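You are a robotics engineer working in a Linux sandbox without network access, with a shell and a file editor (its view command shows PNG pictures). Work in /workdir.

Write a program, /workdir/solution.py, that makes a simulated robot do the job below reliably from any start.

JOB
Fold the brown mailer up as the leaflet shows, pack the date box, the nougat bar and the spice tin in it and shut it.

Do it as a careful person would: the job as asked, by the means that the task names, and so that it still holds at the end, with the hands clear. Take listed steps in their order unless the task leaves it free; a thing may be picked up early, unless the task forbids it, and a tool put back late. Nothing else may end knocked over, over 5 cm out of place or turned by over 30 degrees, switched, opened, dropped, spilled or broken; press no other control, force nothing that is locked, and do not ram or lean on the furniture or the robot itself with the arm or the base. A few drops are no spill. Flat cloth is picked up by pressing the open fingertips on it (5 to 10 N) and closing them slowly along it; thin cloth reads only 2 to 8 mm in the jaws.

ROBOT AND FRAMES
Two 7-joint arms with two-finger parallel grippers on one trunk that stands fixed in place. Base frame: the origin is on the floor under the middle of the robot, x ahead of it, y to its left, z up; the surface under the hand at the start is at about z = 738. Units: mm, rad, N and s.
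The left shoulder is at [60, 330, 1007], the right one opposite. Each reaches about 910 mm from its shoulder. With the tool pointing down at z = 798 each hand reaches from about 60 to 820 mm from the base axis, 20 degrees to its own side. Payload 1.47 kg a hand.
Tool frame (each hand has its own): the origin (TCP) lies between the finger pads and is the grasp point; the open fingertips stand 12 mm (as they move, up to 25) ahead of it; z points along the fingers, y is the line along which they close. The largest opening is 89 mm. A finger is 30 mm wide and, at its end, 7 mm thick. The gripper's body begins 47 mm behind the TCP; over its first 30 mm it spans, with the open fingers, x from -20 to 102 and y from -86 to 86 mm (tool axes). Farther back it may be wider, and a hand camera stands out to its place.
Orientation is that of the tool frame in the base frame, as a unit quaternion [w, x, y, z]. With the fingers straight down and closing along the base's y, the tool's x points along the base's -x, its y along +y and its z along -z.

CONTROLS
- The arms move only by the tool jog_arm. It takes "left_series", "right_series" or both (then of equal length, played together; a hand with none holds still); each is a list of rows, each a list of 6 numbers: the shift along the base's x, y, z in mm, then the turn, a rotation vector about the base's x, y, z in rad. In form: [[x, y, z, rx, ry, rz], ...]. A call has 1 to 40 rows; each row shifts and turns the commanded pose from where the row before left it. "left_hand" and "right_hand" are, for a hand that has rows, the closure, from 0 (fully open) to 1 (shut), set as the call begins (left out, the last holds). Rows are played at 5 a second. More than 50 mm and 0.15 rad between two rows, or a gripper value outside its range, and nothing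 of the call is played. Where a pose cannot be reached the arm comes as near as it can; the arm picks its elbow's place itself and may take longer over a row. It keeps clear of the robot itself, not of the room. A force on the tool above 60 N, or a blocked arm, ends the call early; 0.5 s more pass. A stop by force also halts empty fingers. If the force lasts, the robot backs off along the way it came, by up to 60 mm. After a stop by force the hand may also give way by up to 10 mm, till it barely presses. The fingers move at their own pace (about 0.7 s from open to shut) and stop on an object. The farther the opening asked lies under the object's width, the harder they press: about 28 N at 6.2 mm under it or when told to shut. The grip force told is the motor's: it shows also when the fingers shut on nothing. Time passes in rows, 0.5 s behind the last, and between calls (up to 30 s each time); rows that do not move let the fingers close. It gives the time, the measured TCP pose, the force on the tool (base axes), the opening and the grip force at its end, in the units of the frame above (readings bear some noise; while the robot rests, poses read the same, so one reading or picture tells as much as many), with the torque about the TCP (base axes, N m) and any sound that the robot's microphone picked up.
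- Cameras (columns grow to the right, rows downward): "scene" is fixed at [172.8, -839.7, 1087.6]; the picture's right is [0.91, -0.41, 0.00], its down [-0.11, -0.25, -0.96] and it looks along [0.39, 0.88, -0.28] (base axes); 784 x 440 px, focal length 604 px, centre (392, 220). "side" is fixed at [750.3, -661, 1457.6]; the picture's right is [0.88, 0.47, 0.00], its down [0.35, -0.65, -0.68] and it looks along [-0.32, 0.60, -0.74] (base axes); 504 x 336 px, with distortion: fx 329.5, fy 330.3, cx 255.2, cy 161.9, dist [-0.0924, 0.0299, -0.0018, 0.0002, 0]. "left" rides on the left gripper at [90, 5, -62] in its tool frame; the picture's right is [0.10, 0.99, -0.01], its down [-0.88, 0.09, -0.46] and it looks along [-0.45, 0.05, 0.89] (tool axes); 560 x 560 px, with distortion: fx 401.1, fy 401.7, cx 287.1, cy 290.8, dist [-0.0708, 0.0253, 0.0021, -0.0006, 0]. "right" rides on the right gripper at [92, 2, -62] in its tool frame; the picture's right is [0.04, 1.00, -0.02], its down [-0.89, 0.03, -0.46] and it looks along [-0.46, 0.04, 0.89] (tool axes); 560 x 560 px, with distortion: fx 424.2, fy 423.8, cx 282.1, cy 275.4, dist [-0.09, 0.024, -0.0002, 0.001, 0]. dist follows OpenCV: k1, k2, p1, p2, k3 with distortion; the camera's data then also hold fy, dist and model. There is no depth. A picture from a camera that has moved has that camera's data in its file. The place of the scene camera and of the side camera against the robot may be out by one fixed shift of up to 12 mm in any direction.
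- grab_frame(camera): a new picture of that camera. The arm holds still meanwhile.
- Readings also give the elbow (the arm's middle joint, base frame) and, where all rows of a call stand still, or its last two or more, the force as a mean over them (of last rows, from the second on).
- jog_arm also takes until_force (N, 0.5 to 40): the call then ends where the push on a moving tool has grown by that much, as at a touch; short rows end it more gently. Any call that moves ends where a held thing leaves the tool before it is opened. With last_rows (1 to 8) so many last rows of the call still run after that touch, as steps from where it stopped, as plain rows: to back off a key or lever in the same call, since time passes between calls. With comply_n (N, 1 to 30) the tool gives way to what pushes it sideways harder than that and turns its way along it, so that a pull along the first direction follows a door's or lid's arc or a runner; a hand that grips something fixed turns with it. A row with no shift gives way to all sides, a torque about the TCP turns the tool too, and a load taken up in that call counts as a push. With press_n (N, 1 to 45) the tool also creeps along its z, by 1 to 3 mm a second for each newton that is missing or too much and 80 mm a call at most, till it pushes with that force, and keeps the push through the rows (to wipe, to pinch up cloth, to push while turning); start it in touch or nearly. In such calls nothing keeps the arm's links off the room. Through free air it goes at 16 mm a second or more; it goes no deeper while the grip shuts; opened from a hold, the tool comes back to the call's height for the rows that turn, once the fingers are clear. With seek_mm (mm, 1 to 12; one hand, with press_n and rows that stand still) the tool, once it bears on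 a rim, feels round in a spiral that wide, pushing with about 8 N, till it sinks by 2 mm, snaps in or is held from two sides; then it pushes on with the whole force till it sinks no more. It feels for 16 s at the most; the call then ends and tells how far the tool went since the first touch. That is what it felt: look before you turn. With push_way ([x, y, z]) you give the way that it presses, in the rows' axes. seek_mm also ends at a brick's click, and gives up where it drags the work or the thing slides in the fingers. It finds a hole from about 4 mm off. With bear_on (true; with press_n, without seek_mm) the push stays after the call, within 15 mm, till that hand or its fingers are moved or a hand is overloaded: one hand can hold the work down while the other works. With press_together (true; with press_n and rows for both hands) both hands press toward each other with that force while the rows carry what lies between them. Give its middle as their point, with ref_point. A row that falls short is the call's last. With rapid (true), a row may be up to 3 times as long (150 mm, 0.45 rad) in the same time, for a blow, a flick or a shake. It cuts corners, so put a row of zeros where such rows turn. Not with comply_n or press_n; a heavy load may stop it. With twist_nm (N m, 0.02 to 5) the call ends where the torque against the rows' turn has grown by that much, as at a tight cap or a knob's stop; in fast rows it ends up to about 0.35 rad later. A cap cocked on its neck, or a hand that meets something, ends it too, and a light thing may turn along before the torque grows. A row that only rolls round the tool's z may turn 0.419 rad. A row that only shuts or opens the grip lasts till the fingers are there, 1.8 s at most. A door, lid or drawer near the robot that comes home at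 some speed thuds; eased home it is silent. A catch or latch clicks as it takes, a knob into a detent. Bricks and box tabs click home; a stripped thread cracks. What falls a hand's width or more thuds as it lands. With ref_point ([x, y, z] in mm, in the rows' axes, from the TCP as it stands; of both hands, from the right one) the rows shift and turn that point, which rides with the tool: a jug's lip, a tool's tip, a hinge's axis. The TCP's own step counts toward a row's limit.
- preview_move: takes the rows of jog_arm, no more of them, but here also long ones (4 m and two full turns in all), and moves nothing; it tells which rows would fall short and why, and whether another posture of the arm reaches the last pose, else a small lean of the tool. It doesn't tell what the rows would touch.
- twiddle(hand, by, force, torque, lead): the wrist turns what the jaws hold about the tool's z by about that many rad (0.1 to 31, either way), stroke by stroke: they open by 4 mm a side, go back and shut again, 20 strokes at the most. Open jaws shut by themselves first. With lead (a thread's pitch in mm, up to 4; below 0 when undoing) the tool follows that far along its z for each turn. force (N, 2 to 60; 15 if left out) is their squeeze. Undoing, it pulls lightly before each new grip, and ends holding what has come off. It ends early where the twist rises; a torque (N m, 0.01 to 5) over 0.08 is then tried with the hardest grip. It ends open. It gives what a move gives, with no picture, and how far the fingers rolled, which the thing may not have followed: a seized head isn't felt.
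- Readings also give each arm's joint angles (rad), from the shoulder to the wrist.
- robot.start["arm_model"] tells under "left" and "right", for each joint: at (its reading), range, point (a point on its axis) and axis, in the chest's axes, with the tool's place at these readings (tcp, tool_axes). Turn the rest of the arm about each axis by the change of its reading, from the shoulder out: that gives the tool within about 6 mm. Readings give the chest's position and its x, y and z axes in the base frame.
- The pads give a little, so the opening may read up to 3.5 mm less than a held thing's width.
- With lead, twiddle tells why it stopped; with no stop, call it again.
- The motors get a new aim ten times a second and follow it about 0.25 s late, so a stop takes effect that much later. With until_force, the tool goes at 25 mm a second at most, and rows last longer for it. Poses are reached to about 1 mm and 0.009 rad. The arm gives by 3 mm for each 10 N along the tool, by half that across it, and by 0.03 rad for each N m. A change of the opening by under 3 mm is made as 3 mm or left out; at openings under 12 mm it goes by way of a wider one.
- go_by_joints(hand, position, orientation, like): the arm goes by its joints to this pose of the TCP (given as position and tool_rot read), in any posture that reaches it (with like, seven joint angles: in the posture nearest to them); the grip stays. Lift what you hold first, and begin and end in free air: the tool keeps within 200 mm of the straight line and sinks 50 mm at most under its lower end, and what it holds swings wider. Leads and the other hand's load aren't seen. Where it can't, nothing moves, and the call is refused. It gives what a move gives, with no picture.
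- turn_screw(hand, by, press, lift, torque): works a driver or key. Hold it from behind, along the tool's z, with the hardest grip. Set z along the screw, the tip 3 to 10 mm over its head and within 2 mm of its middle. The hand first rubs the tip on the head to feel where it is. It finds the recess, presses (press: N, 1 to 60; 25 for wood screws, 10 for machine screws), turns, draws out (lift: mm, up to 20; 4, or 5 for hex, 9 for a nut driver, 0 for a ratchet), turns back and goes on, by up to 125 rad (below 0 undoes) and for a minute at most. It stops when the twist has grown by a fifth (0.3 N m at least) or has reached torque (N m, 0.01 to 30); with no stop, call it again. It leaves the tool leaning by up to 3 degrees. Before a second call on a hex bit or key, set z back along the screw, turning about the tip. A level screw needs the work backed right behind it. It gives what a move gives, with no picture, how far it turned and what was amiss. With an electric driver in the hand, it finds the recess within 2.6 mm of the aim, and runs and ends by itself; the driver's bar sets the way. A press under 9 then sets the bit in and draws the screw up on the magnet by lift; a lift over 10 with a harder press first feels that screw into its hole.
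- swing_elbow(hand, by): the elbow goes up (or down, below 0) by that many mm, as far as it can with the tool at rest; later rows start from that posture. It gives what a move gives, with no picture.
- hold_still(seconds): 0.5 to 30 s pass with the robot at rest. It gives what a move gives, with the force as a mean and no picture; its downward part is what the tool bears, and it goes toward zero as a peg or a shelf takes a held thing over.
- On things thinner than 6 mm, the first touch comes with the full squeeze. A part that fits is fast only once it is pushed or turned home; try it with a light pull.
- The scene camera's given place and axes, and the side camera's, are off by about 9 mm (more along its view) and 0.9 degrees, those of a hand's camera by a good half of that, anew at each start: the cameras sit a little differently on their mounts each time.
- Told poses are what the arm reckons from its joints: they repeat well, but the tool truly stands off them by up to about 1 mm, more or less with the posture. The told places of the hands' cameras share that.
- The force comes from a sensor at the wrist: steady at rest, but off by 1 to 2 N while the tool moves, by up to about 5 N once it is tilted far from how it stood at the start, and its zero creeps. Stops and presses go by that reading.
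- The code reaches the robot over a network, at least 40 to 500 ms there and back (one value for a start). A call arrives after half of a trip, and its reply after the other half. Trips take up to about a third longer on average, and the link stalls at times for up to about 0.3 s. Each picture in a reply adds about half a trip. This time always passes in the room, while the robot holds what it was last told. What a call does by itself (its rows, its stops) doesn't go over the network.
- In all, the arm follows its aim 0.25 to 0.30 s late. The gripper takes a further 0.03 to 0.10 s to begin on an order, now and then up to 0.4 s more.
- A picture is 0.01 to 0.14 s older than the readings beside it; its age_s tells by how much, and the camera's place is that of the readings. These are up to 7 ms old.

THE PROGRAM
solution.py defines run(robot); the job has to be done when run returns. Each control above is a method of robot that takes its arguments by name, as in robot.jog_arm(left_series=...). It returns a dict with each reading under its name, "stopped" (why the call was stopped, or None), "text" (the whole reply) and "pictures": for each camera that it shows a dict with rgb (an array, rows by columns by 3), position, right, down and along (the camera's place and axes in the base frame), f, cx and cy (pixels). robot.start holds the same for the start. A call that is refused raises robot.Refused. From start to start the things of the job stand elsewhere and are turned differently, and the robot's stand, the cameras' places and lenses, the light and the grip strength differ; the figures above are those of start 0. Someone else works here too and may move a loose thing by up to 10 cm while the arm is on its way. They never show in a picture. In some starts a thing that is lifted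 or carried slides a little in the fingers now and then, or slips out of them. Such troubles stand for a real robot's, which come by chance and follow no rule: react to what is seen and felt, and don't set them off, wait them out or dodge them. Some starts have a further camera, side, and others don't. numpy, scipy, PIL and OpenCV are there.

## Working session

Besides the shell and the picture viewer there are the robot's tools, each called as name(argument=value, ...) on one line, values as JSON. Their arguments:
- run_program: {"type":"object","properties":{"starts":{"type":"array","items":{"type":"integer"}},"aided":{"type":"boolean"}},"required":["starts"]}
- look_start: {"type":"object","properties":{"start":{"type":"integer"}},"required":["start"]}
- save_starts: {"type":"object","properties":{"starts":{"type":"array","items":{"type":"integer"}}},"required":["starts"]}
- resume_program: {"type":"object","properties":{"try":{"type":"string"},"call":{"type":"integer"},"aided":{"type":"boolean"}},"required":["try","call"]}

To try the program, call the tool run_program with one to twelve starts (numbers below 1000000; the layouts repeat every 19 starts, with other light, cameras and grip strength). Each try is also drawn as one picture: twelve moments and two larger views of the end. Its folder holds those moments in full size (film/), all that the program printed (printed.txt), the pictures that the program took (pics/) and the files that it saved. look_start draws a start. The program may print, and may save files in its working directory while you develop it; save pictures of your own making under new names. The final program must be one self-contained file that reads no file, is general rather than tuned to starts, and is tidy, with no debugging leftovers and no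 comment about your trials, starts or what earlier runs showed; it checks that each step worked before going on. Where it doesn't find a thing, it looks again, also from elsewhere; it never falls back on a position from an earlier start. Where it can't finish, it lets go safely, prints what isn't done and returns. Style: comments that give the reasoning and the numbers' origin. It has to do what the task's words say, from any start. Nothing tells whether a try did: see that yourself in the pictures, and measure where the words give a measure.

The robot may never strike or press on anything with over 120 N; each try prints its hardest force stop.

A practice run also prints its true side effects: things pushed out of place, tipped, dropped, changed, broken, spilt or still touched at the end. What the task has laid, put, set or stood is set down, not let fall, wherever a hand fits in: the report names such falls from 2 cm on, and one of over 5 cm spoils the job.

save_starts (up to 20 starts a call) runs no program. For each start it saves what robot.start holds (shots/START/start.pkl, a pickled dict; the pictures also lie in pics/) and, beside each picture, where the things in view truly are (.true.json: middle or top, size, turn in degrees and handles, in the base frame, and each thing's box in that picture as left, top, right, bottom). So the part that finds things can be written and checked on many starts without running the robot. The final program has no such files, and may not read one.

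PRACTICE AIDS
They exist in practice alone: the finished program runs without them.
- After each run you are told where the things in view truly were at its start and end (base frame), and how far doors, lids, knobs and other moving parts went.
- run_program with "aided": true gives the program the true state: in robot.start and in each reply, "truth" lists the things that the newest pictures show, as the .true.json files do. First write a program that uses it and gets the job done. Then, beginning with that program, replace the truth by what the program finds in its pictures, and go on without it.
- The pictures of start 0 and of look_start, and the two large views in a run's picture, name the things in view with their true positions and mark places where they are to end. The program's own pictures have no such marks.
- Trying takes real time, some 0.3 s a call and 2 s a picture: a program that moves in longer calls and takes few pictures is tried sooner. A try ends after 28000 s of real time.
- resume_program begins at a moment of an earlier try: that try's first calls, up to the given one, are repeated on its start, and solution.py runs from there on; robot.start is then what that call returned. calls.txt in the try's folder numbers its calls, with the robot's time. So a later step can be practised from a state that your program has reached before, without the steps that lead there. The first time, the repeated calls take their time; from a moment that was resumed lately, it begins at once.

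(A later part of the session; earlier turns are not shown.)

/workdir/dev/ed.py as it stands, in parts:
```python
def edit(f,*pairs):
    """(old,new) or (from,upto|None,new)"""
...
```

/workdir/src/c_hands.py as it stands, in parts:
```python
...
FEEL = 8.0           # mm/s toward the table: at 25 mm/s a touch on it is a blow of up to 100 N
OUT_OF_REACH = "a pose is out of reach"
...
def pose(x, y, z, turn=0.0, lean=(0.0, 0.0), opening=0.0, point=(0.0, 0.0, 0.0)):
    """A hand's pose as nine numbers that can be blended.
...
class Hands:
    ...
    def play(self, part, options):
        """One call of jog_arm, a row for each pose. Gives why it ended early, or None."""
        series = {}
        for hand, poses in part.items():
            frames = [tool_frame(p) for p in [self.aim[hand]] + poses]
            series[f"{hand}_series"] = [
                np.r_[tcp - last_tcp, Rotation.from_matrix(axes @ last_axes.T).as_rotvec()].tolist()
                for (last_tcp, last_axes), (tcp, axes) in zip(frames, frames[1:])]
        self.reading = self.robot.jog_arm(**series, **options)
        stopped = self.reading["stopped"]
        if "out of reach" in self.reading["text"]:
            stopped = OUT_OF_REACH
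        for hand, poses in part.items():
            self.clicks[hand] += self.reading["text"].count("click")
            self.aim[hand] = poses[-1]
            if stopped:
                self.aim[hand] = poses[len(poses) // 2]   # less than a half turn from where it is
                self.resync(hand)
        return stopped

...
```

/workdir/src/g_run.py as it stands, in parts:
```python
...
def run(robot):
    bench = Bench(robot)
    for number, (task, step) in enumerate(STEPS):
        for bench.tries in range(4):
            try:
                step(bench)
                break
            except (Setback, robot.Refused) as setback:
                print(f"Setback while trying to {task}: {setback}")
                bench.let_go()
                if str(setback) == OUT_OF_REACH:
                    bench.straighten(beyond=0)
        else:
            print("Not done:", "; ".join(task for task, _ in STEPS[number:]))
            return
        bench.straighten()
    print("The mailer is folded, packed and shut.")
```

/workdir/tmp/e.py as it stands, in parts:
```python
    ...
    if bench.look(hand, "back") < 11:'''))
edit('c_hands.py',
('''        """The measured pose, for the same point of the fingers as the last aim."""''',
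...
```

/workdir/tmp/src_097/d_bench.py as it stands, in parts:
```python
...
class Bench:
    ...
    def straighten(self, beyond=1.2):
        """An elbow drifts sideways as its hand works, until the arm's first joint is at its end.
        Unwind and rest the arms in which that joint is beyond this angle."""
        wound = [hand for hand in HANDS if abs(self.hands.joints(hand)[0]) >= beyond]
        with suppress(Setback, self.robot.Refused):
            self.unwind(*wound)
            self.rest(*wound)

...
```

```bash
cd /workdir; for t in 0 1; do dev/st 099_start162 3 $t 190 | grep -v "survey\|@.*date\|@.*nougat\|@.*spice" | head -34; done; grep -n "^140\|^141" runs/099_start162/calls.txt | cut -c1-400
```

```text
== 3 lift the lid's edge (try 0) call 136 t213
 137 reach_under_lid:1175/rest t216 L[228.5 -29.8 161.8]F[-0 0 0]w88.9/0.2 R[-230.0 -30.5 162.5]F[0 0 0]w88.9/0 
 138 reach_under_lid:1176/look t219 R[-149.9 0.3 256.9]F[-0 0 0]w88.9/0.1 
@139 look [519.3 -0.3 742.7 90.0]  sh[0.83 0.83] 
 140 reach_under_lid:1179 t226 R[-104.7 270.3 16.7]F[-0 1 0]w0.0/23 
 141 reach_under_lid:1180 t229 R[-101.5 270.3 6.0]F[-0 2 1]w0.0/23 stopped in row 9 (right hand): touch
 142 reach_under_lid:1183 t233 R[-229.7 -30.8 150.8]F[0 -0 -0]w0.0/23 
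 143 unwind:663/lift t236 R[-230.5 -30.6 340.1]F[-0 0 -0]w0.0/22 
 144 go_by_joints:497 t237 R[-329.8 -0.8 339.6]F[0 0 -0]w0.0/22 
 145 reach_under_lid:1175/rest t240 L[229.2 -30.2 161.9]F[-0 0 0]w88.9/0.1 R[-230.8 -30.4 151.4]F[0 0 -0]w0.0/23 
 146 reach_under_lid:1176/look t243 L[149.3 0.6 257.0]F[-0 0 0]w88.9/0.1 
@147 look [519.0 -0.0 742.7 90.1]  sh[0.92 0.92] 
 148 reach_under_lid:1179 t250 L[103.5 270.4 16.5]F[-0 1 1]w0.0/22 
 149 reach_under_lid:1180 t253 L[99.8 272.1 4.7]F[-1 3 2]w0.0/22 stopped in row 10 (left hand): touch
 150 reach_under_lid:1183 t257 L[230.0 -32.5 150.2]F[-0 0 0]w0.0/22 
 151 unwind:663/lift t260 L[229.8 -32.6 340.6]F[-0 -0 0]w0.0/22 
 152 go_by_joints:497 t261 L[329.6 -0.8 340.1]F[-0 0 0]w0.0/22 
 159 slide_blank:1051 t272 L[168.5 -78.5 141.8]F[-0 0 0]w88.9/0 R[-169.9 79.5 143.7]F[0 0 -0]w88.9/0.1 
 162 slide_blank:1054 t274 L[168.8 -78.6 7.4]F[-0 0 -0]w0.0/23 R[-169.8 79.4 9.2]F[0 0 0]w0.0/22 
 163 slide_blank:1059 t277 L[168.8 -78.4 -0.0]F[-0 0 0]w0.0/22 stopped in row 8 (left hand): touch
 164 slide_blank:1059 t279 R[-169.9 79.4 -0.2]F[0 0 0]w0.0/22 stopped in row 9 (right hand): touch
 165 slide_blank:1063 t282 L[154.9 -65.2 0.2]F[1 -1 0]w0.0/22 R[-155.1 65.1 -0.1]F[-3 1 3]w0.0/22 
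 166 slide_blank:1065 t284 L[160.9 -51.4 0.1]F[-0 0 0]w0.0/23 R[-158.9 91.8 -0.2]F[2 0 3]w0.0/22 
 167 slide_blank:1068 t286 L[161.4 -50.7 99.4]F[-0 0 -0]w0.0/23 R[-160.0 92.2 99.0]F[-0 0 0]w0.0/22 
 174 reach_under_lid:1175/rest t297 L[231.2 -49.0 161.6]F[-0 -0 0]w88.9/0 R[-228.3 -51.3 161.6]F[0 0 -0]w88.9/0 
 175 reach_under_lid:1176/look t300 R[-148.2 1.1 257.1]F[0 0 -0]w88.9/0.2 
@176 look [499.7 1.0 742.7 89.6]  sh[0.92 0.92] 
 177 reach_under_lid:1179 t307 R[-102.4 270.4 17.0]F[0 1 0]w0.0/22 
 178 reach_under_lid:1180 t311 R[-93.3 271.1 -5.5]F[-1 2 3]w0.0/22 stopped in row 17 (right hand): touch
 179 hold_down:1155 t316 L[16.7 0.0 12.5]F[-0 0 1]w88.9/0 
 180 hold_down:1157/bear_down t317 L[17.6 3.6 7.8]F[-5 -1 27]w89.5/2.1 
 181 lift_lid:1195 t318 R[-89.8 269.6 -5.1]F[0 0 -1]w0.0/0 stopped in row 2 (right hand): the force on the tool passed its limit at 60 N (the readings are from after the stop)
## Setback while trying to lift the lid's edge: stopped in row 2 (right hand): the force on the tool passed its limit at 60 N (the readings are from after the stop); the commanded pose is no
 182 ease_off:590 t320 R[-89.5 274.7 -5.0]F[-1 9 6]w16.7/0 
== 3 lift the lid's edge (try 1) call 186 t330
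 187 reach_under_lid:1175/rest t331 L[230.2 -49.0 161.6]F[-0 0 0]w88.9/0.1 R[-230.0 -52.1 148.9]F[0 0 0]w18.0/0 
 188 reach_under_lid:1176/look t333 R[-210.4 -37.8 185.4]F[0 0 -0]w88.9/0.1 right hand OOR: row 4 (row 4: joint 6, 7 at its end (1 is at the shoulder); short by 12.0 mm and 0.14 rad)
@188 look [499.7 1.0 742.7 89.6]  sh[] 
## Setback while trying to lift the lid's edge: a pose is out of reach
 189 let_go:762 t334 L[230.3 -49.0 161.6]F[-0 0 0]w88.9/0.1 R[-229.5 -52.0 162.4]F[1 0 -0]w88.9/0 
 190 unwind:663/lift t336 R[-230.6 -50.3 278.5]F[0 0 -0]w88.9/0.1 right hand OOR: row 5 (row 5: joint 6, 7 at its end (1 is at the shoulder); short by 20.0 mm and 0.0 rad)
 191 go_by_joints:497 t342 R[-331.1 -22.5 352.5]F[0 0 -0]w88.9/0.1 
 192 unwind:663/lift t345 L[230.3 -48.4 351.6]F[-0 -0 -0]w88.9/0.1 
 193 go_by_joints:497 t347 L[327.7 -18.5 352.2]F[-0 -0 0]w88.9/0 
 194 straighten:673/rest t349 L[231.6 -48.9 162.6]F[-0 -0 0]w88.9/0.1 R[-229.4 -51.9 162.6]F[0 0 -0]w88.9/0 
140:140 226.1 s jog_arm
141:141 228.6 s jog_arm
```

```bash
cd /workdir && python - <<'E'
import sys; sys.path.insert(0,'dev')
from ed import edit
edit('c_hands.py',
("""                self.aim[hand] = poses[len(poses) // 2]   # less than a half turn from where it is
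""","""                # Wherever the hand has stopped, that is less than a half turn from the middle pose.
                self.aim[hand] = np.r_[poses[len(poses) // 2][:6], poses[-1][6:]]
"""))
edit('g_run.py',
("""                if str(setback) == OUT_OF_REACH:
                    bench.straighten(beyond=0)
""","""                bench.straighten(beyond=0)
"""))
E
sed -n 183,200p src/c_hands.py | head -0; dev/mk first=3 last=4 run=097_start162
```

```text
resume at call 136
```

resume_program(try="097_start162", call=136)

```text
start 162: the program ran to its end; ended at 411 s after 77 calls; force stops 0; side effects: none; picture: runs/100_start162/film.png
truly, at the start (base frame, mm): brown mailer middle [449.0, -32.0, 744.0], turned 169.0 degrees; date box middle [589.0, -384.0, 751.0], turned 119.0 degrees; brown mailer inside top [448.0, -36.0, 745.0], turned 169.0 degrees; nougat bar middle [487.0, 230.0, 751.0], turned 127.0 degrees; spice tin middle [440.0, -409.0, 752.0], turned -105.0 degrees; brown mailer front wall middle [466.0, 51.0, 744.0], turned to 0.0 degrees (shut 90.0, open 0.0); brown mailer left lid wing middle [514.0, -219.0, 744.0], turned to 0.0 degrees (shut 90.0, open 0.0); brown mailer right front ear middle [356.0, 72.0, 744.0], turned to -0.0 degrees (shut 90.0, open 0.0); brown mailer left front ear middle [576.0, 28.0, 744.0], turned to -0.0 degrees (shut 90.0, open 0.0); brown mailer tuck flap middle [400.0, -277.0, 744.0], turned to -0.0 degrees (shut 90.0, open 0.0); brown mailer right outer wall middle [331.0, -9.0, 744.0], turned to -0.0 degrees (shut 90.0, open 0.0); brown mailer left outer wall middle [567.0, -56.0, 744.0], turned to -0.0 degrees (shut 90.0, open 0.0); brown mailer back wall middle [432.0,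 -116.0, 744.0], turned to -0.0 degrees (shut 90.0, open 0.0); brown mailer lid middle [415.0, -199.0, 744.0], turned to -0.0 degrees (shut 90.0, open 0.0); brown mailer right wall top middle [300.0, -2.0, 744.0], turned to -0.0 degrees (shut 90.0, open 0.0); brown mailer left wall top middle [598.0, -63.0, 744.0], turned to 0.0 degrees (shut 90.0, open 0.0)
truly, at the end (base frame, mm): brown mailer middle [500.0, -6.0, 744.0], turned 90.0 degrees; date box middle [589.0, -384.0, 751.0], turned 119.0 degrees; brown mailer inside top [496.0, -6.0, 745.0], turned 90.0 degrees; nougat bar middle [477.0, 332.0, 751.0], turned 179.0 degrees; spice tin middle [440.0, -409.0, 752.0], turned -105.0 degrees; brown mailer right inner wall middle [501.0, 178.0, 745.0], turned to 0.0 degrees (shut 90.0, open 0.0); brown mailer right wall top middle [501.0, 146.0, 744.0], turned to 0.0 degrees (shut 90.0, open 0.0); brown mailer right front ear middle [582.0, 105.0, 755.0], turned to -0.7 degrees (shut 90.0, open 0.0); brown mailer right outer wall middle [501.0, 114.0, 744.0], turned to 0.5 degrees (shut 90.0, open 0.0); brown mailer right back ear middle [417.0, 106.0, 750.0], turned to 0.1 degrees (shut 90.0, open 0.0); brown mailer left wall top middle [499.0, -159.0, 744.0], turned to 0.0 degrees (shut 90.0, open 0.0); brown mailer left outer wall middle [499.0, -126.0, 744.0], turned to 0.5 degrees (shut 90.0, open 0.0); brown mailer left inner wall middle [499.0, -191.0, 745.0], turned to -0.0 degrees (shut 90.0, open 0.0); brown mailer left front ear middle [581.0, -119.0, 755.0], turned to -0.7 degrees (shut 90.0, open 0.0); brown mailer left back ear middle [416.0, -118.0, 750.0], turned to 0.3 degrees (shut 90.0, open 0.0); brown mailer front wall middle [583.0, -7.0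, 756.0], turned to 24.0 degrees (shut 90.0, open 0.0)
truly, parts that move: brown mailer front wall turns from 90 (shut) to 0 (open) degrees: 0 at the start, 0 to 24.2 on the way, 24 at the end; brown mailer left lid wing turns from 90 (shut) to 0 (open) degrees: 0 at the start, 0 to 0 on the way, 0 at the end; brown mailer right front ear turns from 90 (shut) to 0 (open) degrees: -0 at the start, -0.7 to -0 on the way, -0.7 at the end; brown mailer left front ear turns from 90 (shut) to 0 (open) degrees: -0 at the start, -0.7 to -0 on the way, -0.7 at the end; brown mailer tuck flap turns from 90 (shut) to 0 (open) degrees: -0 at the start, -0 to -0 on the way, -0 at the end; brown mailer right outer wall turns from 90 (shut) to 0 (open) degrees: -0 at the start, -0 to 2.4 on the way, 0.5 at the end; brown mailer left outer wall turns from 90 (shut) to 0 (open) degrees: -0 at the start, -0 to 2.4 on the way, 0.5 at the end; brown mailer back wall turns from 90 (shut) to 0 (open) degrees: -0 at the start, -0 to 16.6 on the way, 12.3 at the end
The mailer is folded, packed and shut.
```

```bash
cd /workdir && dev/st 100_start162 3 0 170 | grep "reach_under_lid:11[78][0-9] \|lift_lid\|@.*look" | head -30; dev/st 100_start162 4 0 170 | grep '@'; cat dev/sm; dev/sm 097 150 | grep -E '##|start' | head -30
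```

```text
@139 look [519.1 -0.3 742.7 90.0]  sh[0.85 0.85] 
 140 reach_under_lid:1180 t226 R[-105.0 270.0 16.8]F[-0 1 -0]w0.0/23 
 141 reach_under_lid:1181 t229 R[-101.1 270.1 6.1]F[-0 1 1]w0.0/22 stopped in row 9 (right hand): touch
 142 reach_under_lid:1184 t234 R[-230.6 -31.6 150.5]F[0 -0 -0]w0.0/22 
@147 look [519.2 -0.4 742.7 90.1]  sh[0.92 0.92] 
 148 reach_under_lid:1180 t250 L[103.5 270.7 16.6]F[-0 1 1]w0.0/22 
 149 reach_under_lid:1181 t252 L[100.3 270.8 6.1]F[-1 2 2]w0.0/22 stopped in row 9 (left hand): touch
 150 reach_under_lid:1184 t257 L[229.8 -31.7 150.4]F[-0 0 -0]w0.0/22 
@176 look [501.1 0.2 742.7 90.3]  sh[0.84 0.84] 
 177 reach_under_lid:1180 t305 R[-103.9 268.7 17.5]F[0 1 -0]w0.0/23 
 178 reach_under_lid:1181 t307 R[-99.8 270.1 5.2]F[0 2 0]w0.0/23 stopped in row 10 (right hand): touch
 179 reach_under_lid:1184 t312 R[-230.8 -48.7 149.7]F[0 -0 -0]w0.0/23 
@184 look [501.0 0.1 742.7 90.3]  sh[0.90 0.90] 
 185 reach_under_lid:1180 t330 L[104.1 268.9 17.5]F[-0 0 1]w0.0/23 
 186 reach_under_lid:1181 t338 L[74.0 269.4 -31.9]F[-0 1 1]w0.0/23 
 189 lift_lid:1196 t350 L[155.8 215.9 102.6]F[-0 1 1]w0.0/23 R[-20.0 4.1 7.0]F[2 1 31]w90.0/1.7 
 190 lift_lid:1200/rest t354 L[228.7 -50.5 150.5]F[-0 0 0]w0.0/23 R[-20.0 4.2 7.0]F[3 1 31]w90.0/1.8 
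 193 lift_lid:1202/look t362 L[150.5 -0.5 257.1]F[-0 0 0]w88.9/0 R[-20.0 4.3 6.9]F[2 1 32]w90.0/1.8 
@194 look [500.8 -0.6 742.7 91.0]  sh[0.62 0.62 0.62 0.62 0.17 0.23] B=17
@199 look [501.0 -1.1 742.7 90.5]  sh[0.87 0.87 0.31] B=17
@213 look [499.9 -6.3 742.7 89.6]  sh[0.82 0.86 0.82 0.86 0.32 0.59] F=26 B=13
#!/bin/bash
# short summary of a run's logs: sm 036 [width]
for f in /workdir/runs/$1*/log.txt; do echo "--- $f"; grep "^==\|^##\|^@[0-9]* look\|^@[0-9]* calib\|heard\|OOR\|over 60\|blocked" $f | cut -c1-${2:-190}; done
--- /workdir/runs/097_start152/log.txt
## The mailer is folded, packed and shut.
## end t1396 real 1734 cpu 32
--- /workdir/runs/097_start153/log.txt
## The mailer is folded, packed and shut.
## end t1658 real 2020 cpu 66
--- /workdir/runs/097_start155/log.txt
## The mailer is folded, packed and shut.
## end t1390 real 1873 cpu 31
--- /workdir/runs/097_start159/log.txt
## The mailer is folded, packed and shut.
## end t1425 real 1713 cpu 32
--- /workdir/runs/097_start160/log.txt
## The mailer is folded, packed and shut.
## end t1338 real 1896 cpu 31
--- /workdir/runs/097_start162/log.txt
## Setback while trying to lift the lid's edge: stopped in row 2 (right hand): the force on the tool passed its limit at 60 N (the readings are from a
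## Setback while trying to lift the lid's edge: stopped in row 2 (right hand): the force on the tool passed its limit at 102 N (the readings are from 
## The mailer is folded, packed and shut.
## end t1516 real 1804 cpu 37
--- /workdir/runs/097_start163/log.txt
## The mailer is folded, packed and shut.
## end t1563 real 1830 cpu 35
--- /workdir/runs/097_start165/log.txt
## The mailer is folded, packed and shut.
## end t1407 real 1702 cpu 32
--- /workdir/runs/097_start166/log.txt
## Setback while trying to lift the lid's edge: stopped in row 2 (right hand): the force on the tool passed its limit at 103 N (the readings are from 
## Setback while trying to lift the lid's edge: stopped in row 2 (right hand): the force on the tool passed its limit at 60 N (the readings are from a
## Setback while trying to pack the spice tin: the good slipped out of the fingers
```

```bash
cd /workdir; awk 'length>100' src/*.py | head -3; rm -rf tmp/src_101; cp -r src tmp/src_101; dev/mk; grep -n "^_DEV" solution.py
```

```text
1841:_DEV={}
```

run_program(starts=[181,185,179,154,156,157,158,161,164,167,168,169])

```text
start 181: the program ran to its end; ended at 1819 s after 976 calls; force stops 0; side effects: none; picture: runs/101_start181/film.png
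truly, at the start (base frame, mm): brown mailer middle [449.0, -32.0, 744.0], turned 169.0 degrees; date box middle [589.0, -384.0, 751.0], turned 119.0 degrees; brown mailer inside top [448.0, -36.0, 745.0], turned 169.0 degrees; nougat bar middle [487.0, 230.0, 751.0], turned 127.0 degrees; spice tin middle [440.0, -409.0, 752.0], turned -105.0 degrees; brown mailer right front ear middle [356.0, 72.0, 744.0], turned to -0.0 degrees (shut 90.0, open 0.0); brown mailer front wall middle [466.0, 51.0, 744.0], turned to 0.0 degrees (shut 90.0, open 0.0); brown mailer right outer wall middle [331.0, -9.0, 744.0], turned to -0.0 degrees (shut 90.0, open 0.0); brown mailer right wall top middle [300.0, -2.0, 744.0], turned to -0.0 degrees (shut 90.0, open 0.0); brown mailer tuck flap middle [400.0, -277.0, 744.0], turned to -0.0 degrees (shut 90.0, open 0.0); brown mailer right inner wall middle [269.0, 4.0, 744.0], turned to -0.0 degrees (shut 90.0, open 0.0); brown mailer lid middle [415.0, -199.0, 744.0], turned to -0.0 degrees (shut 90.0, open 0.0); brown mailer right lid wing middle [317.0, -179.0, 744.0], turned to 0.0 degrees (shut 90.0, open 0.0); brown mailer right back ear middle [322.0, -93.0, 744.0], turned to 0.0 degrees (shut 90.0, open 0.0); brown mailer back wall middle [432.0, -116.0, 744.0], turned to -0.0 degrees (shut 90.0, open 0.0); brown mailer left lid wing middle [514.0, -219.0, 744.0], turned to 0.0 degrees (shut 90.0, open 0.0)
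truly, at the end (base frame, mm): brown mailer middle [487.0, 13.0, 744.0], turned 88.0 degrees; date box middle [459.0, 11.0, 754.0], turned 89.0 degrees; brown mailer inside top [483.0, 13.0, 745.0], turned 88.0 degrees; nougat bar middle [508.0, 13.0, 754.0], turned 88.0 degrees; spice tin middle [477.0, 15.0, 773.0], turned -105.0 degrees; brown mailer right wall top middle [490.0, 101.0, 802.0], turned to 88.5 degrees (shut 90.0, open 0.0); brown mailer left wall top middle [484.0, -75.0, 802.0], turned to 92.1 degrees (shut 90.0, open 0.0); brown mailer left front ear middle [516.0, -76.0, 772.0], turned to 89.5 degrees (shut 90.0, open 0.0); brown mailer right front ear middle [522.0, 100.0, 772.0], turned to 89.5 degrees (shut 90.0, open 0.0); brown mailer right outer wall middle [490.0, 104.0, 773.0], turned to 89.5 degrees (shut 90.0, open 0.0); brown mailer left outer wall middle [484.0, -78.0, 773.0], turned to 89.5 degrees (shut 90.0, open 0.0); brown mailer right lid wing middle [489.0, 92.0, 778.0], turned to 89.8 degrees (shut 90.0, open 0.0); brown mailer right inner wall middle [490.0, 97.0, 774.0], turned to 90.8 degrees (shut 90.0, open 0.0); brown mailer left lid wing middle [484.0, -67.0, 778.0], turned to 89.9 degrees (shut 90.0, open 0.0); brown mailer left inner wall middle [485.0, -71.0, 773.0], turned to 87.2 degrees (shut 90.0, open 0.0); brown mailer right back ear middle [459.0, 101.0, 771.0], turned to 89.5 degrees (shut 90.0, open 0.0)
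truly, parts that move: brown mailer right front ear turns from 90 (shut) to 0 (open) degrees: -0 at the start, -0.8 to 152.9 on the way, 89.5 at the end; brown mailer front wall turns from 90 (shut) to 0 (open) degrees: 0 at the start, 0 to 125.7 on the way, 89.3 at the end; brown mailer right outer wall turns from 90 (shut) to 0 (open) degrees: -0 at the start, -0.3 to 90.5 on the way, 89.5 at the end; brown mailer right wall top turns from 90 (shut) to 0 (open) degrees: -0 at the start, -0.3 to 98.7 on the way, 88.5 at the end; brown mailer tuck flap turns from 90 (shut) to 0 (open) degrees: -0 at the start, -0 to 115.5 on the way, 88.3 at the end; brown mailer right inner wall turns from 90 (shut) to 0 (open) degrees: -0 at the start, -0 to 107.6 on the way, 90.8 at the end; brown mailer lid turns from 90 (shut) to 0 (open) degrees: -0 at the start, -73.1 to 91.2 on the way, 91.2 at the end; brown mailer right lid wing turns from 90 (shut) to 0 (open) degrees: 0 at the start, -0.1 to 151.6 on the way, 89.8 at the end
Setback while trying to lift the lid's edge: stopped in row 5 (right hand): the arm was blocked (arm near the robot's body); the commanded pose is now the measured one
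Setback while trying to pack the nougat bar: the good slipped out of the fingers
Setback while trying to pack the nougat bar: the good slipped out of the fingers
The mailer is folded, packed and shut.

start 185: the program ran to its end; ended at 1675 s after 692 calls; force stops 1, the hardest at 60 N; side effects: none; picture: runs/101_start185/film.png
truly, at the start (base frame, mm): brown mailer middle [456.0, -60.0, 751.0], turned 12.0 degrees; date box middle [467.0, -348.0, 758.0], turned -21.0 degrees; brown mailer inside top [455.0, -56.0, 752.0], turned 12.0 degrees; nougat bar middle [509.0, 308.0, 757.0], turned 8.0 degrees; spice tin middle [317.0, -236.0, 758.0], turned -60.0 degrees; brown mailer lid middle [421.0, 106.0, 751.0], turned to -0.0 degrees (shut 90.0, open 0.0); brown mailer front wall middle [474.0, -143.0, 751.0], turned to 0.0 degrees (shut 90.0, open 0.0); brown mailer right lid wing middle [519.0, 128.0, 751.0], turned to 0.0 degrees (shut 90.0, open 0.0); brown mailer back wall middle [438.0, 24.0, 751.0], turned to -0.0 degrees (shut 90.0, open 0.0); brown mailer tuck flap middle [404.0, 184.0, 751.0], turned to -0.0 degrees (shut 90.0, open 0.0); brown mailer left front ear middle [364.0, -166.0, 751.0], turned to -0.0 degrees (shut 90.0, open 0.0); brown mailer right back ear middle [548.0, 46.0, 751.0], turned to 0.0 degrees (shut 90.0, open 0.0); brown mailer left lid wing middle [322.0, 85.0, 751.0], turned to 0.0 degrees (shut 90.0, open 0.0); brown mailer right front ear middle [584.0, -119.0, 751.0], turned to -0.0 degrees (shut 90.0, open 0.0); brown mailer left back ear middle [329.0, -1.0, 751.0], turned to 0.0 degrees (shut 90.0, open 0.0); brown mailer right outer wall middle [574.0, -35.0, 751.0], turned to -0.0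 degrees (shut 90.0, open 0.0)
truly, at the end (base frame, mm): brown mailer middle [494.0, 10.0, 751.0], turned 90.0 degrees; date box middle [464.0, 9.0, 761.0], turned -90.0 degrees; brown mailer inside top [490.0, 10.0, 752.0], turned 90.0 degrees; nougat bar middle [513.0, 11.0, 760.0], turned 90.0 degrees; spice tin middle [481.0, 11.0, 779.0], turned -75.0 degrees; brown mailer right wall top middle [494.0, 98.0, 809.0], turned to 88.0 degrees (shut 90.0, open 0.0); brown mailer left wall top middle [494.0, -77.0, 809.0], turned to 89.2 degrees (shut 90.0, open 0.0); brown mailer right front ear middle [526.0, 98.0, 779.0], turned to 89.5 degrees (shut 90.0, open 0.0); brown mailer left front ear middle [526.0, -77.0, 779.0], turned to 89.5 degrees (shut 90.0, open 0.0); brown mailer right outer wall middle [494.0, 101.0, 780.0], turned to 89.5 degrees (shut 90.0, open 0.0); brown mailer left outer wall middle [494.0, -81.0, 780.0], turned to 89.5 degrees (shut 90.0, open 0.0); brown mailer right inner wall middle [494.0, 94.0, 781.0], turned to 91.3 degrees (shut 90.0, open 0.0); brown mailer right lid wing middle [494.0, 89.0, 785.0], turned to 91.6 degrees (shut 90.0, open 0.0); brown mailer left lid wing middle [493.0, -69.0, 785.0], turned to 90.0 degrees (shut 90.0, open 0.0); brown mailer left inner wall middle [494.0, -74.0, 780.0], turned to 90.1 degrees (shut 90.0, open 0.0); brown mailer right back ear middle [463.0, 98.0, 778.0], turned to 89.5 degrees (shut 90.0, open 0.0)
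truly, parts that move: brown mailer lid turns from 90 (shut) to 0 (open) degrees: -0 at the start, -68.7 to 91.2 on the way, 91.2 at the end; brown mailer front wall turns from 90 (shut) to 0 (open) degrees: 0 at the start, 0 to 121.9 on the way, 89.3 at the end; brown mailer right lid wing turns from 90 (shut) to 0 (open) degrees: 0 at the start, 0 to 154.2 on the way, 91.6 at the end; brown mailer back wall turns from 90 (shut) to 0 (open) degrees: -0 at the start, -0 to 129.7 on the way, 91.1 at the end; brown mailer tuck flap turns from 90 (shut) to 0 (open) degrees: -0 at the start, -0 to 113.6 on the way, 88.3 at the end; brown mailer left front ear turns from 90 (shut) to 0 (open) degrees: -0 at the start, -0.7 to 157.6 on the way, 89.5 at the end; brown mailer right back ear turns from 90 (shut) to 0 (open) degrees: 0 at the start, 0 to 150.1 on the way, 89.5 at the end; brown mailer left lid wing turns from 90 (shut) to 0 (open) degrees: 0 at the start, 0 to 151.5 on the way, 90 at the end
Setback while trying to lift the lid's edge: stopped in row 17 (right hand): the force on the tool passed its limit at 60 N (the readings are from after the stop); the commanded pose is now the measured one
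The mailer is folded, packed and shut.

start 179: the program ran to its end; ended at 1312 s after 609 calls; force stops 0; side effects: none; picture: runs/101_start179/film.png
truly, at the start (base frame, mm): brown mailer middle [482.0, -111.0, 735.0], turned -39.0 degrees; date box middle [416.0, 316.0, 743.0], turned 2.0 degrees; brown mailer inside top [485.0, -108.0, 737.0], turned -39.0 degrees; nougat bar middle [715.0, -334.0, 742.0], turned -105.0 degrees; spice tin middle [360.0, -269.0, 743.0], turned -64.0 degrees; brown mailer left back ear middle [448.0, 25.0, 735.0], turned to 0.0 degrees (shut 90.0, open 0.0); brown mailer left lid wing middle [512.0, 85.0, 735.0], turned to 0.0 degrees (shut 90.0, open 0.0); brown mailer left outer wall middle [389.0, -35.0, 735.0], turned to -0.0 degrees (shut 90.0, open 0.0); brown mailer left wall top middle [364.0, -15.0, 735.0], turned to 0.0 degrees (shut 90.0, open 0.0); brown mailer back wall middle [536.0, -45.0, 735.0], turned to -0.0 degrees (shut 90.0, open 0.0); brown mailer left inner wall middle [339.0, 5.0, 735.0], turned to 0.0 degrees (shut 90.0, open 0.0); brown mailer lid middle [589.0, 20.0, 735.0], turned to -0.0 degrees (shut 90.0, open 0.0); brown mailer right front ear middle [516.0, -247.0, 735.0], turned to -0.0 degrees (shut 90.0, open 0.0); brown mailer tuck flap middle [640.0, 82.0, 735.0], turned to -0.0 degrees (shut 90.0, open 0.0); brown mailer front wall middle [429.0, -177.0, 735.0], turned to 0.0 degrees (shut 90.0, open 0.0); brown mailer left front ear middle [342.0, -106.0, 735.0], turned to -0.0 degrees (shut 90.0, open 0.0)
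truly, at the end (base frame, mm): brown mailer middle [502.0, 3.0, 735.0], turned 89.0 degrees; date box middle [476.0, 5.0, 746.0], turned 89.0 degrees; brown mailer inside top [498.0, 3.0, 737.0], turned 89.0 degrees; nougat bar middle [520.0, 2.0, 745.0], turned -90.0 degrees; spice tin middle [490.0, 1.0, 764.0], turned -64.0 degrees; brown mailer right wall top middle [503.0, 90.0, 793.0], turned to 88.8 degrees (shut 90.0, open 0.0); brown mailer left wall top middle [500.0, -85.0, 793.0], turned to 86.1 degrees (shut 90.0, open 0.0); brown mailer left front ear middle [532.0, -86.0, 763.0], turned to 89.5 degrees (shut 90.0, open 0.0); brown mailer right front ear middle [535.0, 90.0, 763.0], turned to 89.5 degrees (shut 90.0, open 0.0); brown mailer right outer wall middle [503.0, 94.0, 764.0], turned to 89.5 degrees (shut 90.0, open 0.0); brown mailer left outer wall middle [500.0, -88.0, 764.0], turned to 89.5 degrees (shut 90.0, open 0.0); brown mailer right inner wall middle [503.0, 86.0, 765.0], turned to 90.5 degrees (shut 90.0, open 0.0); brown mailer left inner wall middle [500.0, -81.0, 765.0], turned to 93.2 degrees (shut 90.0, open 0.0); brown mailer right lid wing middle [503.0, 82.0, 770.0], turned to 91.2 degrees (shut 90.0, open 0.0); brown mailer left lid wing middle [500.0, -77.0, 770.0], turned to 90.6 degrees (shut 90.0, open 0.0); brown mailer right back ear middle [472.0, 91.0, 762.0], turned to 89.5 degrees (shut 90.0, open 0.0)
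truly, parts that move: brown mailer left back ear turns from 90 (shut) to 0 (open) degrees: 0 at the start, 0 to 148.9 on the way, 89.5 at the end; brown mailer left lid wing turns from 90 (shut) to 0 (open) degrees: 0 at the start, 0 to 152.8 on the way, 90.6 at the end; brown mailer left outer wall turns from 90 (shut) to 0 (open) degrees: -0 at the start, -0 to 90 on the way, 89.5 at the end; brown mailer left wall top turns from 90 (shut) to 0 (open) degrees: 0 at the start, -0.3 to 98 on the way, 86.1 at the end; brown mailer back wall turns from 90 (shut) to 0 (open) degrees: -0 at the start, -0 to 130.7 on the way, 91 at the end; brown mailer left inner wall turns from 90 (shut) to 0 (open) degrees: 0 at the start, 0 to 109.8 on the way, 93.2 at the end; brown mailer lid turns from 90 (shut) to 0 (open) degrees: -0 at the start, -69.1 to 91.3 on the way, 91.3 at the end; brown mailer right front ear turns from 90 (shut) to 0 (open) degrees: -0 at the start, -0.8 to 152.2 on the way, 89.5 at the end
The mailer is folded, packed and shut.

start 154: the program ran to its end; ended at 1341 s after 673 calls; force stops 0; side effects: none; picture: runs/101_start154/film.png
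truly, at the start (base frame, mm): brown mailer middle [453.0, -156.0, 736.0], turned -68.0 degrees; date box middle [678.0, -286.0, 744.0], turned -138.0 degrees; brown mailer inside top [457.0, -155.0, 738.0], turned -68.0 degrees; nougat bar middle [700.0, 283.0, 743.0], turned 36.0 degrees; spice tin middle [420.0, -398.0, 744.0], turned 11.0 degrees; brown mailer front wall middle [374.0, -189.0, 736.0], turned to 0.0 degrees (shut 90.0, open 0.0); brown mailer right front ear middle [418.0, -292.0, 736.0], turned to -0.0 degrees (shut 90.0, open 0.0); brown mailer left inner wall middle [383.0, 14.0, 736.0], turned to 0.0 degrees (shut 90.0, open 0.0); brown mailer left front ear middle [333.0, -84.0, 736.0], turned to -0.0 degrees (shut 90.0, open 0.0); brown mailer left wall top middle [395.0, -15.0, 736.0], turned to 0.0 degrees (shut 90.0, open 0.0); brown mailer left outer wall middle [407.0, -45.0, 736.0], turned to -0.0 degrees (shut 90.0, open 0.0); brown mailer right outer wall middle [499.0, -267.0, 736.0], turned to -0.0 degrees (shut 90.0, open 0.0); brown mailer left back ear middle [488.0, -20.0, 736.0], turned to 0.0 degrees (shut 90.0, open 0.0); brown mailer right wall top middle [511.0, -297.0, 736.0], turned to 0.0 degrees (shut 90.0, open 0.0); brown mailer right inner wall middle [523.0, -327.0, 736.0], turned to 0.0 degrees (shut 90.0, open 0.0); brown mailer left lid wing middle [572.0, 2.0, 736.0], turned to 0.0 degrees (shut 90.0, open 0.0)
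truly, at the end (base frame, mm): brown mailer middle [509.0, 22.0, 736.0], turned 92.0 degrees; date box middle [479.0, 22.0, 747.0], turned -89.0 degrees; brown mailer inside top [505.0, 22.0, 738.0], turned 92.0 degrees; nougat bar middle [528.0, 25.0, 746.0], turned 92.0 degrees; spice tin middle [498.0, 21.0, 765.0], turned -2.0 degrees; brown mailer left wall top middle [512.0, -65.0, 794.0], turned to 89.6 degrees (shut 90.0, open 0.0); brown mailer right wall top middle [505.0, 110.0, 794.0], turned to 88.5 degrees (shut 90.0, open 0.0); brown mailer left outer wall middle [512.0, -69.0, 765.0], turned to 89.5 degrees (shut 90.0, open 0.0); brown mailer right front ear middle [537.0, 111.0, 764.0], turned to 89.5 degrees (shut 90.0, open 0.0); brown mailer left front ear middle [544.0, -64.0, 764.0], turned to 89.5 degrees (shut 90.0, open 0.0); brown mailer right outer wall middle [505.0, 113.0, 765.0], turned to 89.5 degrees (shut 90.0, open 0.0); brown mailer left lid wing middle [511.0, -57.0, 771.0], turned to 89.8 degrees (shut 90.0, open 0.0); brown mailer left inner wall middle [512.0, -62.0, 766.0], turned to 89.7 degrees (shut 90.0, open 0.0); brown mailer right inner wall middle [506.0, 106.0, 766.0], turned to 90.8 degrees (shut 90.0, open 0.0); brown mailer right lid wing middle [505.0, 102.0, 771.0], turned to 90.1 degrees (shut 90.0, open 0.0); brown mailer left back ear middle [481.0, -66.0, 763.0], turned to 89.5 degrees (shut 90.0, open 0.0)
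truly, parts that move: brown mailer front wall turns from 90 (shut) to 0 (open) degrees: 0 at the start, 0 to 122 on the way, 89.4 at the end; brown mailer right front ear turns from 90 (shut) to 0 (open) degrees: -0 at the start, -0.6 to 151.3 on the way, 89.5 at the end; brown mailer left inner wall turns from 90 (shut) to 0 (open) degrees: 0 at the start, -0.1 to 110.2 on the way, 89.7 at the end; brown mailer left front ear turns from 90 (shut) to 0 (open) degrees: -0 at the start, -0.7 to 151.2 on the way, 89.5 at the end; brown mailer left wall top turns from 90 (shut) to 0 (open) degrees: 0 at the start, -0.3 to 98.2 on the way, 89.6 at the end; brown mailer left outer wall turns from 90 (shut) to 0 (open) degrees: -0 at the start, -0 to 90 on the way, 89.5 at the end; brown mailer right outer wall turns from 90 (shut) to 0 (open) degrees: -0 at the start, -0.6 to 90.4 on the way, 89.5 at the end; brown mailer left back ear turns from 90 (shut) to 0 (open) degrees: 0 at the start, 0 to 151.2 on the way, 89.5 at the end
The mailer is folded, packed and shut.

start 156: the program ran to its end; ended at 1438 s after 748 calls; force stops 0; side effects: none; picture: runs/101_start156/film.png
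truly, at the start (base frame, mm): brown mailer middle [518.0, 61.0, 749.0], turned -102.0 degrees; date box middle [731.0, 378.0, 757.0], turned -101.0 degrees; brown mailer inside top [522.0, 60.0, 751.0], turned -102.0 degrees; nougat bar middle [651.0, -246.0, 757.0], turned 42.0 degrees; spice tin middle [463.0, -223.0, 757.0], turned -96.0 degrees; brown mailer left front ear middle [460.0, 188.0, 749.0], turned to -0.0 degrees (shut 90.0, open 0.0); brown mailer front wall middle [435.0, 79.0, 749.0], turned to 0.0 degrees (shut 90.0, open 0.0); brown mailer left outer wall middle [543.0, 178.0, 749.0], turned to -0.0 degrees (shut 90.0, open 0.0); brown mailer left wall top middle [550.0, 210.0, 749.0], turned to 0.0 degrees (shut 90.0, open 0.0); brown mailer left inner wall middle [557.0, 241.0, 749.0], turned to 0.0 degrees (shut 90.0, open 0.0); brown mailer left back ear middle [624.0, 153.0, 749.0], turned to 0.0 degrees (shut 90.0, open 0.0); brown mailer right front ear middle [413.0, -31.0, 749.0], turned to -0.0 degrees (shut 90.0, open 0.0); brown mailer right inner wall middle [480.0, -119.0, 749.0], turned to 0.0 degrees (shut 90.0, open 0.0); brown mailer back wall middle [602.0, 43.0, 749.0], turned to -0.0 degrees (shut 90.0, open 0.0); brown mailer right wall top middle [487.0, -88.0, 749.0], turned to 0.0 degrees (shut 90.0, open 0.0); brown mailer right outer wall middle [493.0, -56.0, 749.0], turned to -0.0 degrees (shut 90.0, open 0.0)
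truly, at the end (base frame, mm): brown mailer middle [527.0, 16.0, 749.0], turned 90.0 degrees; date box middle [498.0, 22.0, 760.0], turned -93.0 degrees; brown mailer inside top [523.0, 16.0, 751.0], turned 90.0 degrees; nougat bar middle [548.0, -5.0, 760.0], turned 90.0 degrees; spice tin middle [518.0, 16.0, 778.0], turned -141.0 degrees; brown mailer left wall top middle [526.0, -72.0, 808.0], turned to 87.9 degrees (shut 90.0, open 0.0); brown mailer right wall top middle [527.0, 104.0, 808.0], turned to 89.2 degrees (shut 90.0, open 0.0); brown mailer left outer wall middle [526.0, -75.0, 779.0], turned to 89.5 degrees (shut 90.0, open 0.0); brown mailer right outer wall middle [528.0, 107.0, 779.0], turned to 89.5 degrees (shut 90.0, open 0.0); brown mailer left front ear middle [558.0, -72.0, 777.0], turned to 89.5 degrees (shut 90.0, open 0.0); brown mailer right front ear middle [559.0, 103.0, 777.0], turned to 89.5 degrees (shut 90.0, open 0.0); brown mailer left inner wall middle [526.0, -68.0, 779.0], turned to 91.4 degrees (shut 90.0, open 0.0); brown mailer left lid wing middle [526.0, -63.0, 784.0], turned to 91.9 degrees (shut 90.0, open 0.0); brown mailer right lid wing middle [527.0, 95.0, 784.0], turned to 89.9 degrees (shut 90.0, open 0.0); brown mailer right inner wall middle [527.0, 100.0, 779.0], turned to 90.1 degrees (shut 90.0, open 0.0); brown mailer right back ear middle [496.0, 104.0, 777.0], turned to 89.5 degrees (shut 90.0, open 0.0)
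truly, parts that move: brown mailer left front ear turns from 90 (shut) to 0 (open) degrees: -0 at the start, -0.6 to 152 on the way, 89.5 at the end; brown mailer front wall turns from 90 (shut) to 0 (open) degrees: 0 at the start, 0 to 109.8 on the way, 89.3 at the end; brown mailer left outer wall turns from 90 (shut) to 0 (open) degrees: -0 at the start, -0 to 90.4 on the way, 89.5 at the end; brown mailer left wall top turns from 90 (shut) to 0 (open) degrees: 0 at the start, -0.3 to 99.4 on the way, 87.9 at the end; brown mailer left inner wall turns from 90 (shut) to 0 (open) degrees: 0 at the start, 0 to 109.9 on the way, 91.4 at the end; brown mailer left back ear turns from 90 (shut) to 0 (open) degrees: 0 at the start, 0 to 151.6 on the way, 89.5 at the end; brown mailer right front ear turns from 90 (shut) to 0 (open) degrees: -0 at the start, -0.5 to 152 on the way, 89.5 at the end; brown mailer right inner wall turns from 90 (shut) to 0 (open) degrees: 0 at the start, 0 to 110.4 on the way, 90.1 at the end
The mailer is folded, packed and shut.

start 157: the program ran to its end; ended at 1486 s after 712 calls; force stops 0; side effects: none; picture: runs/101_start157/film.png
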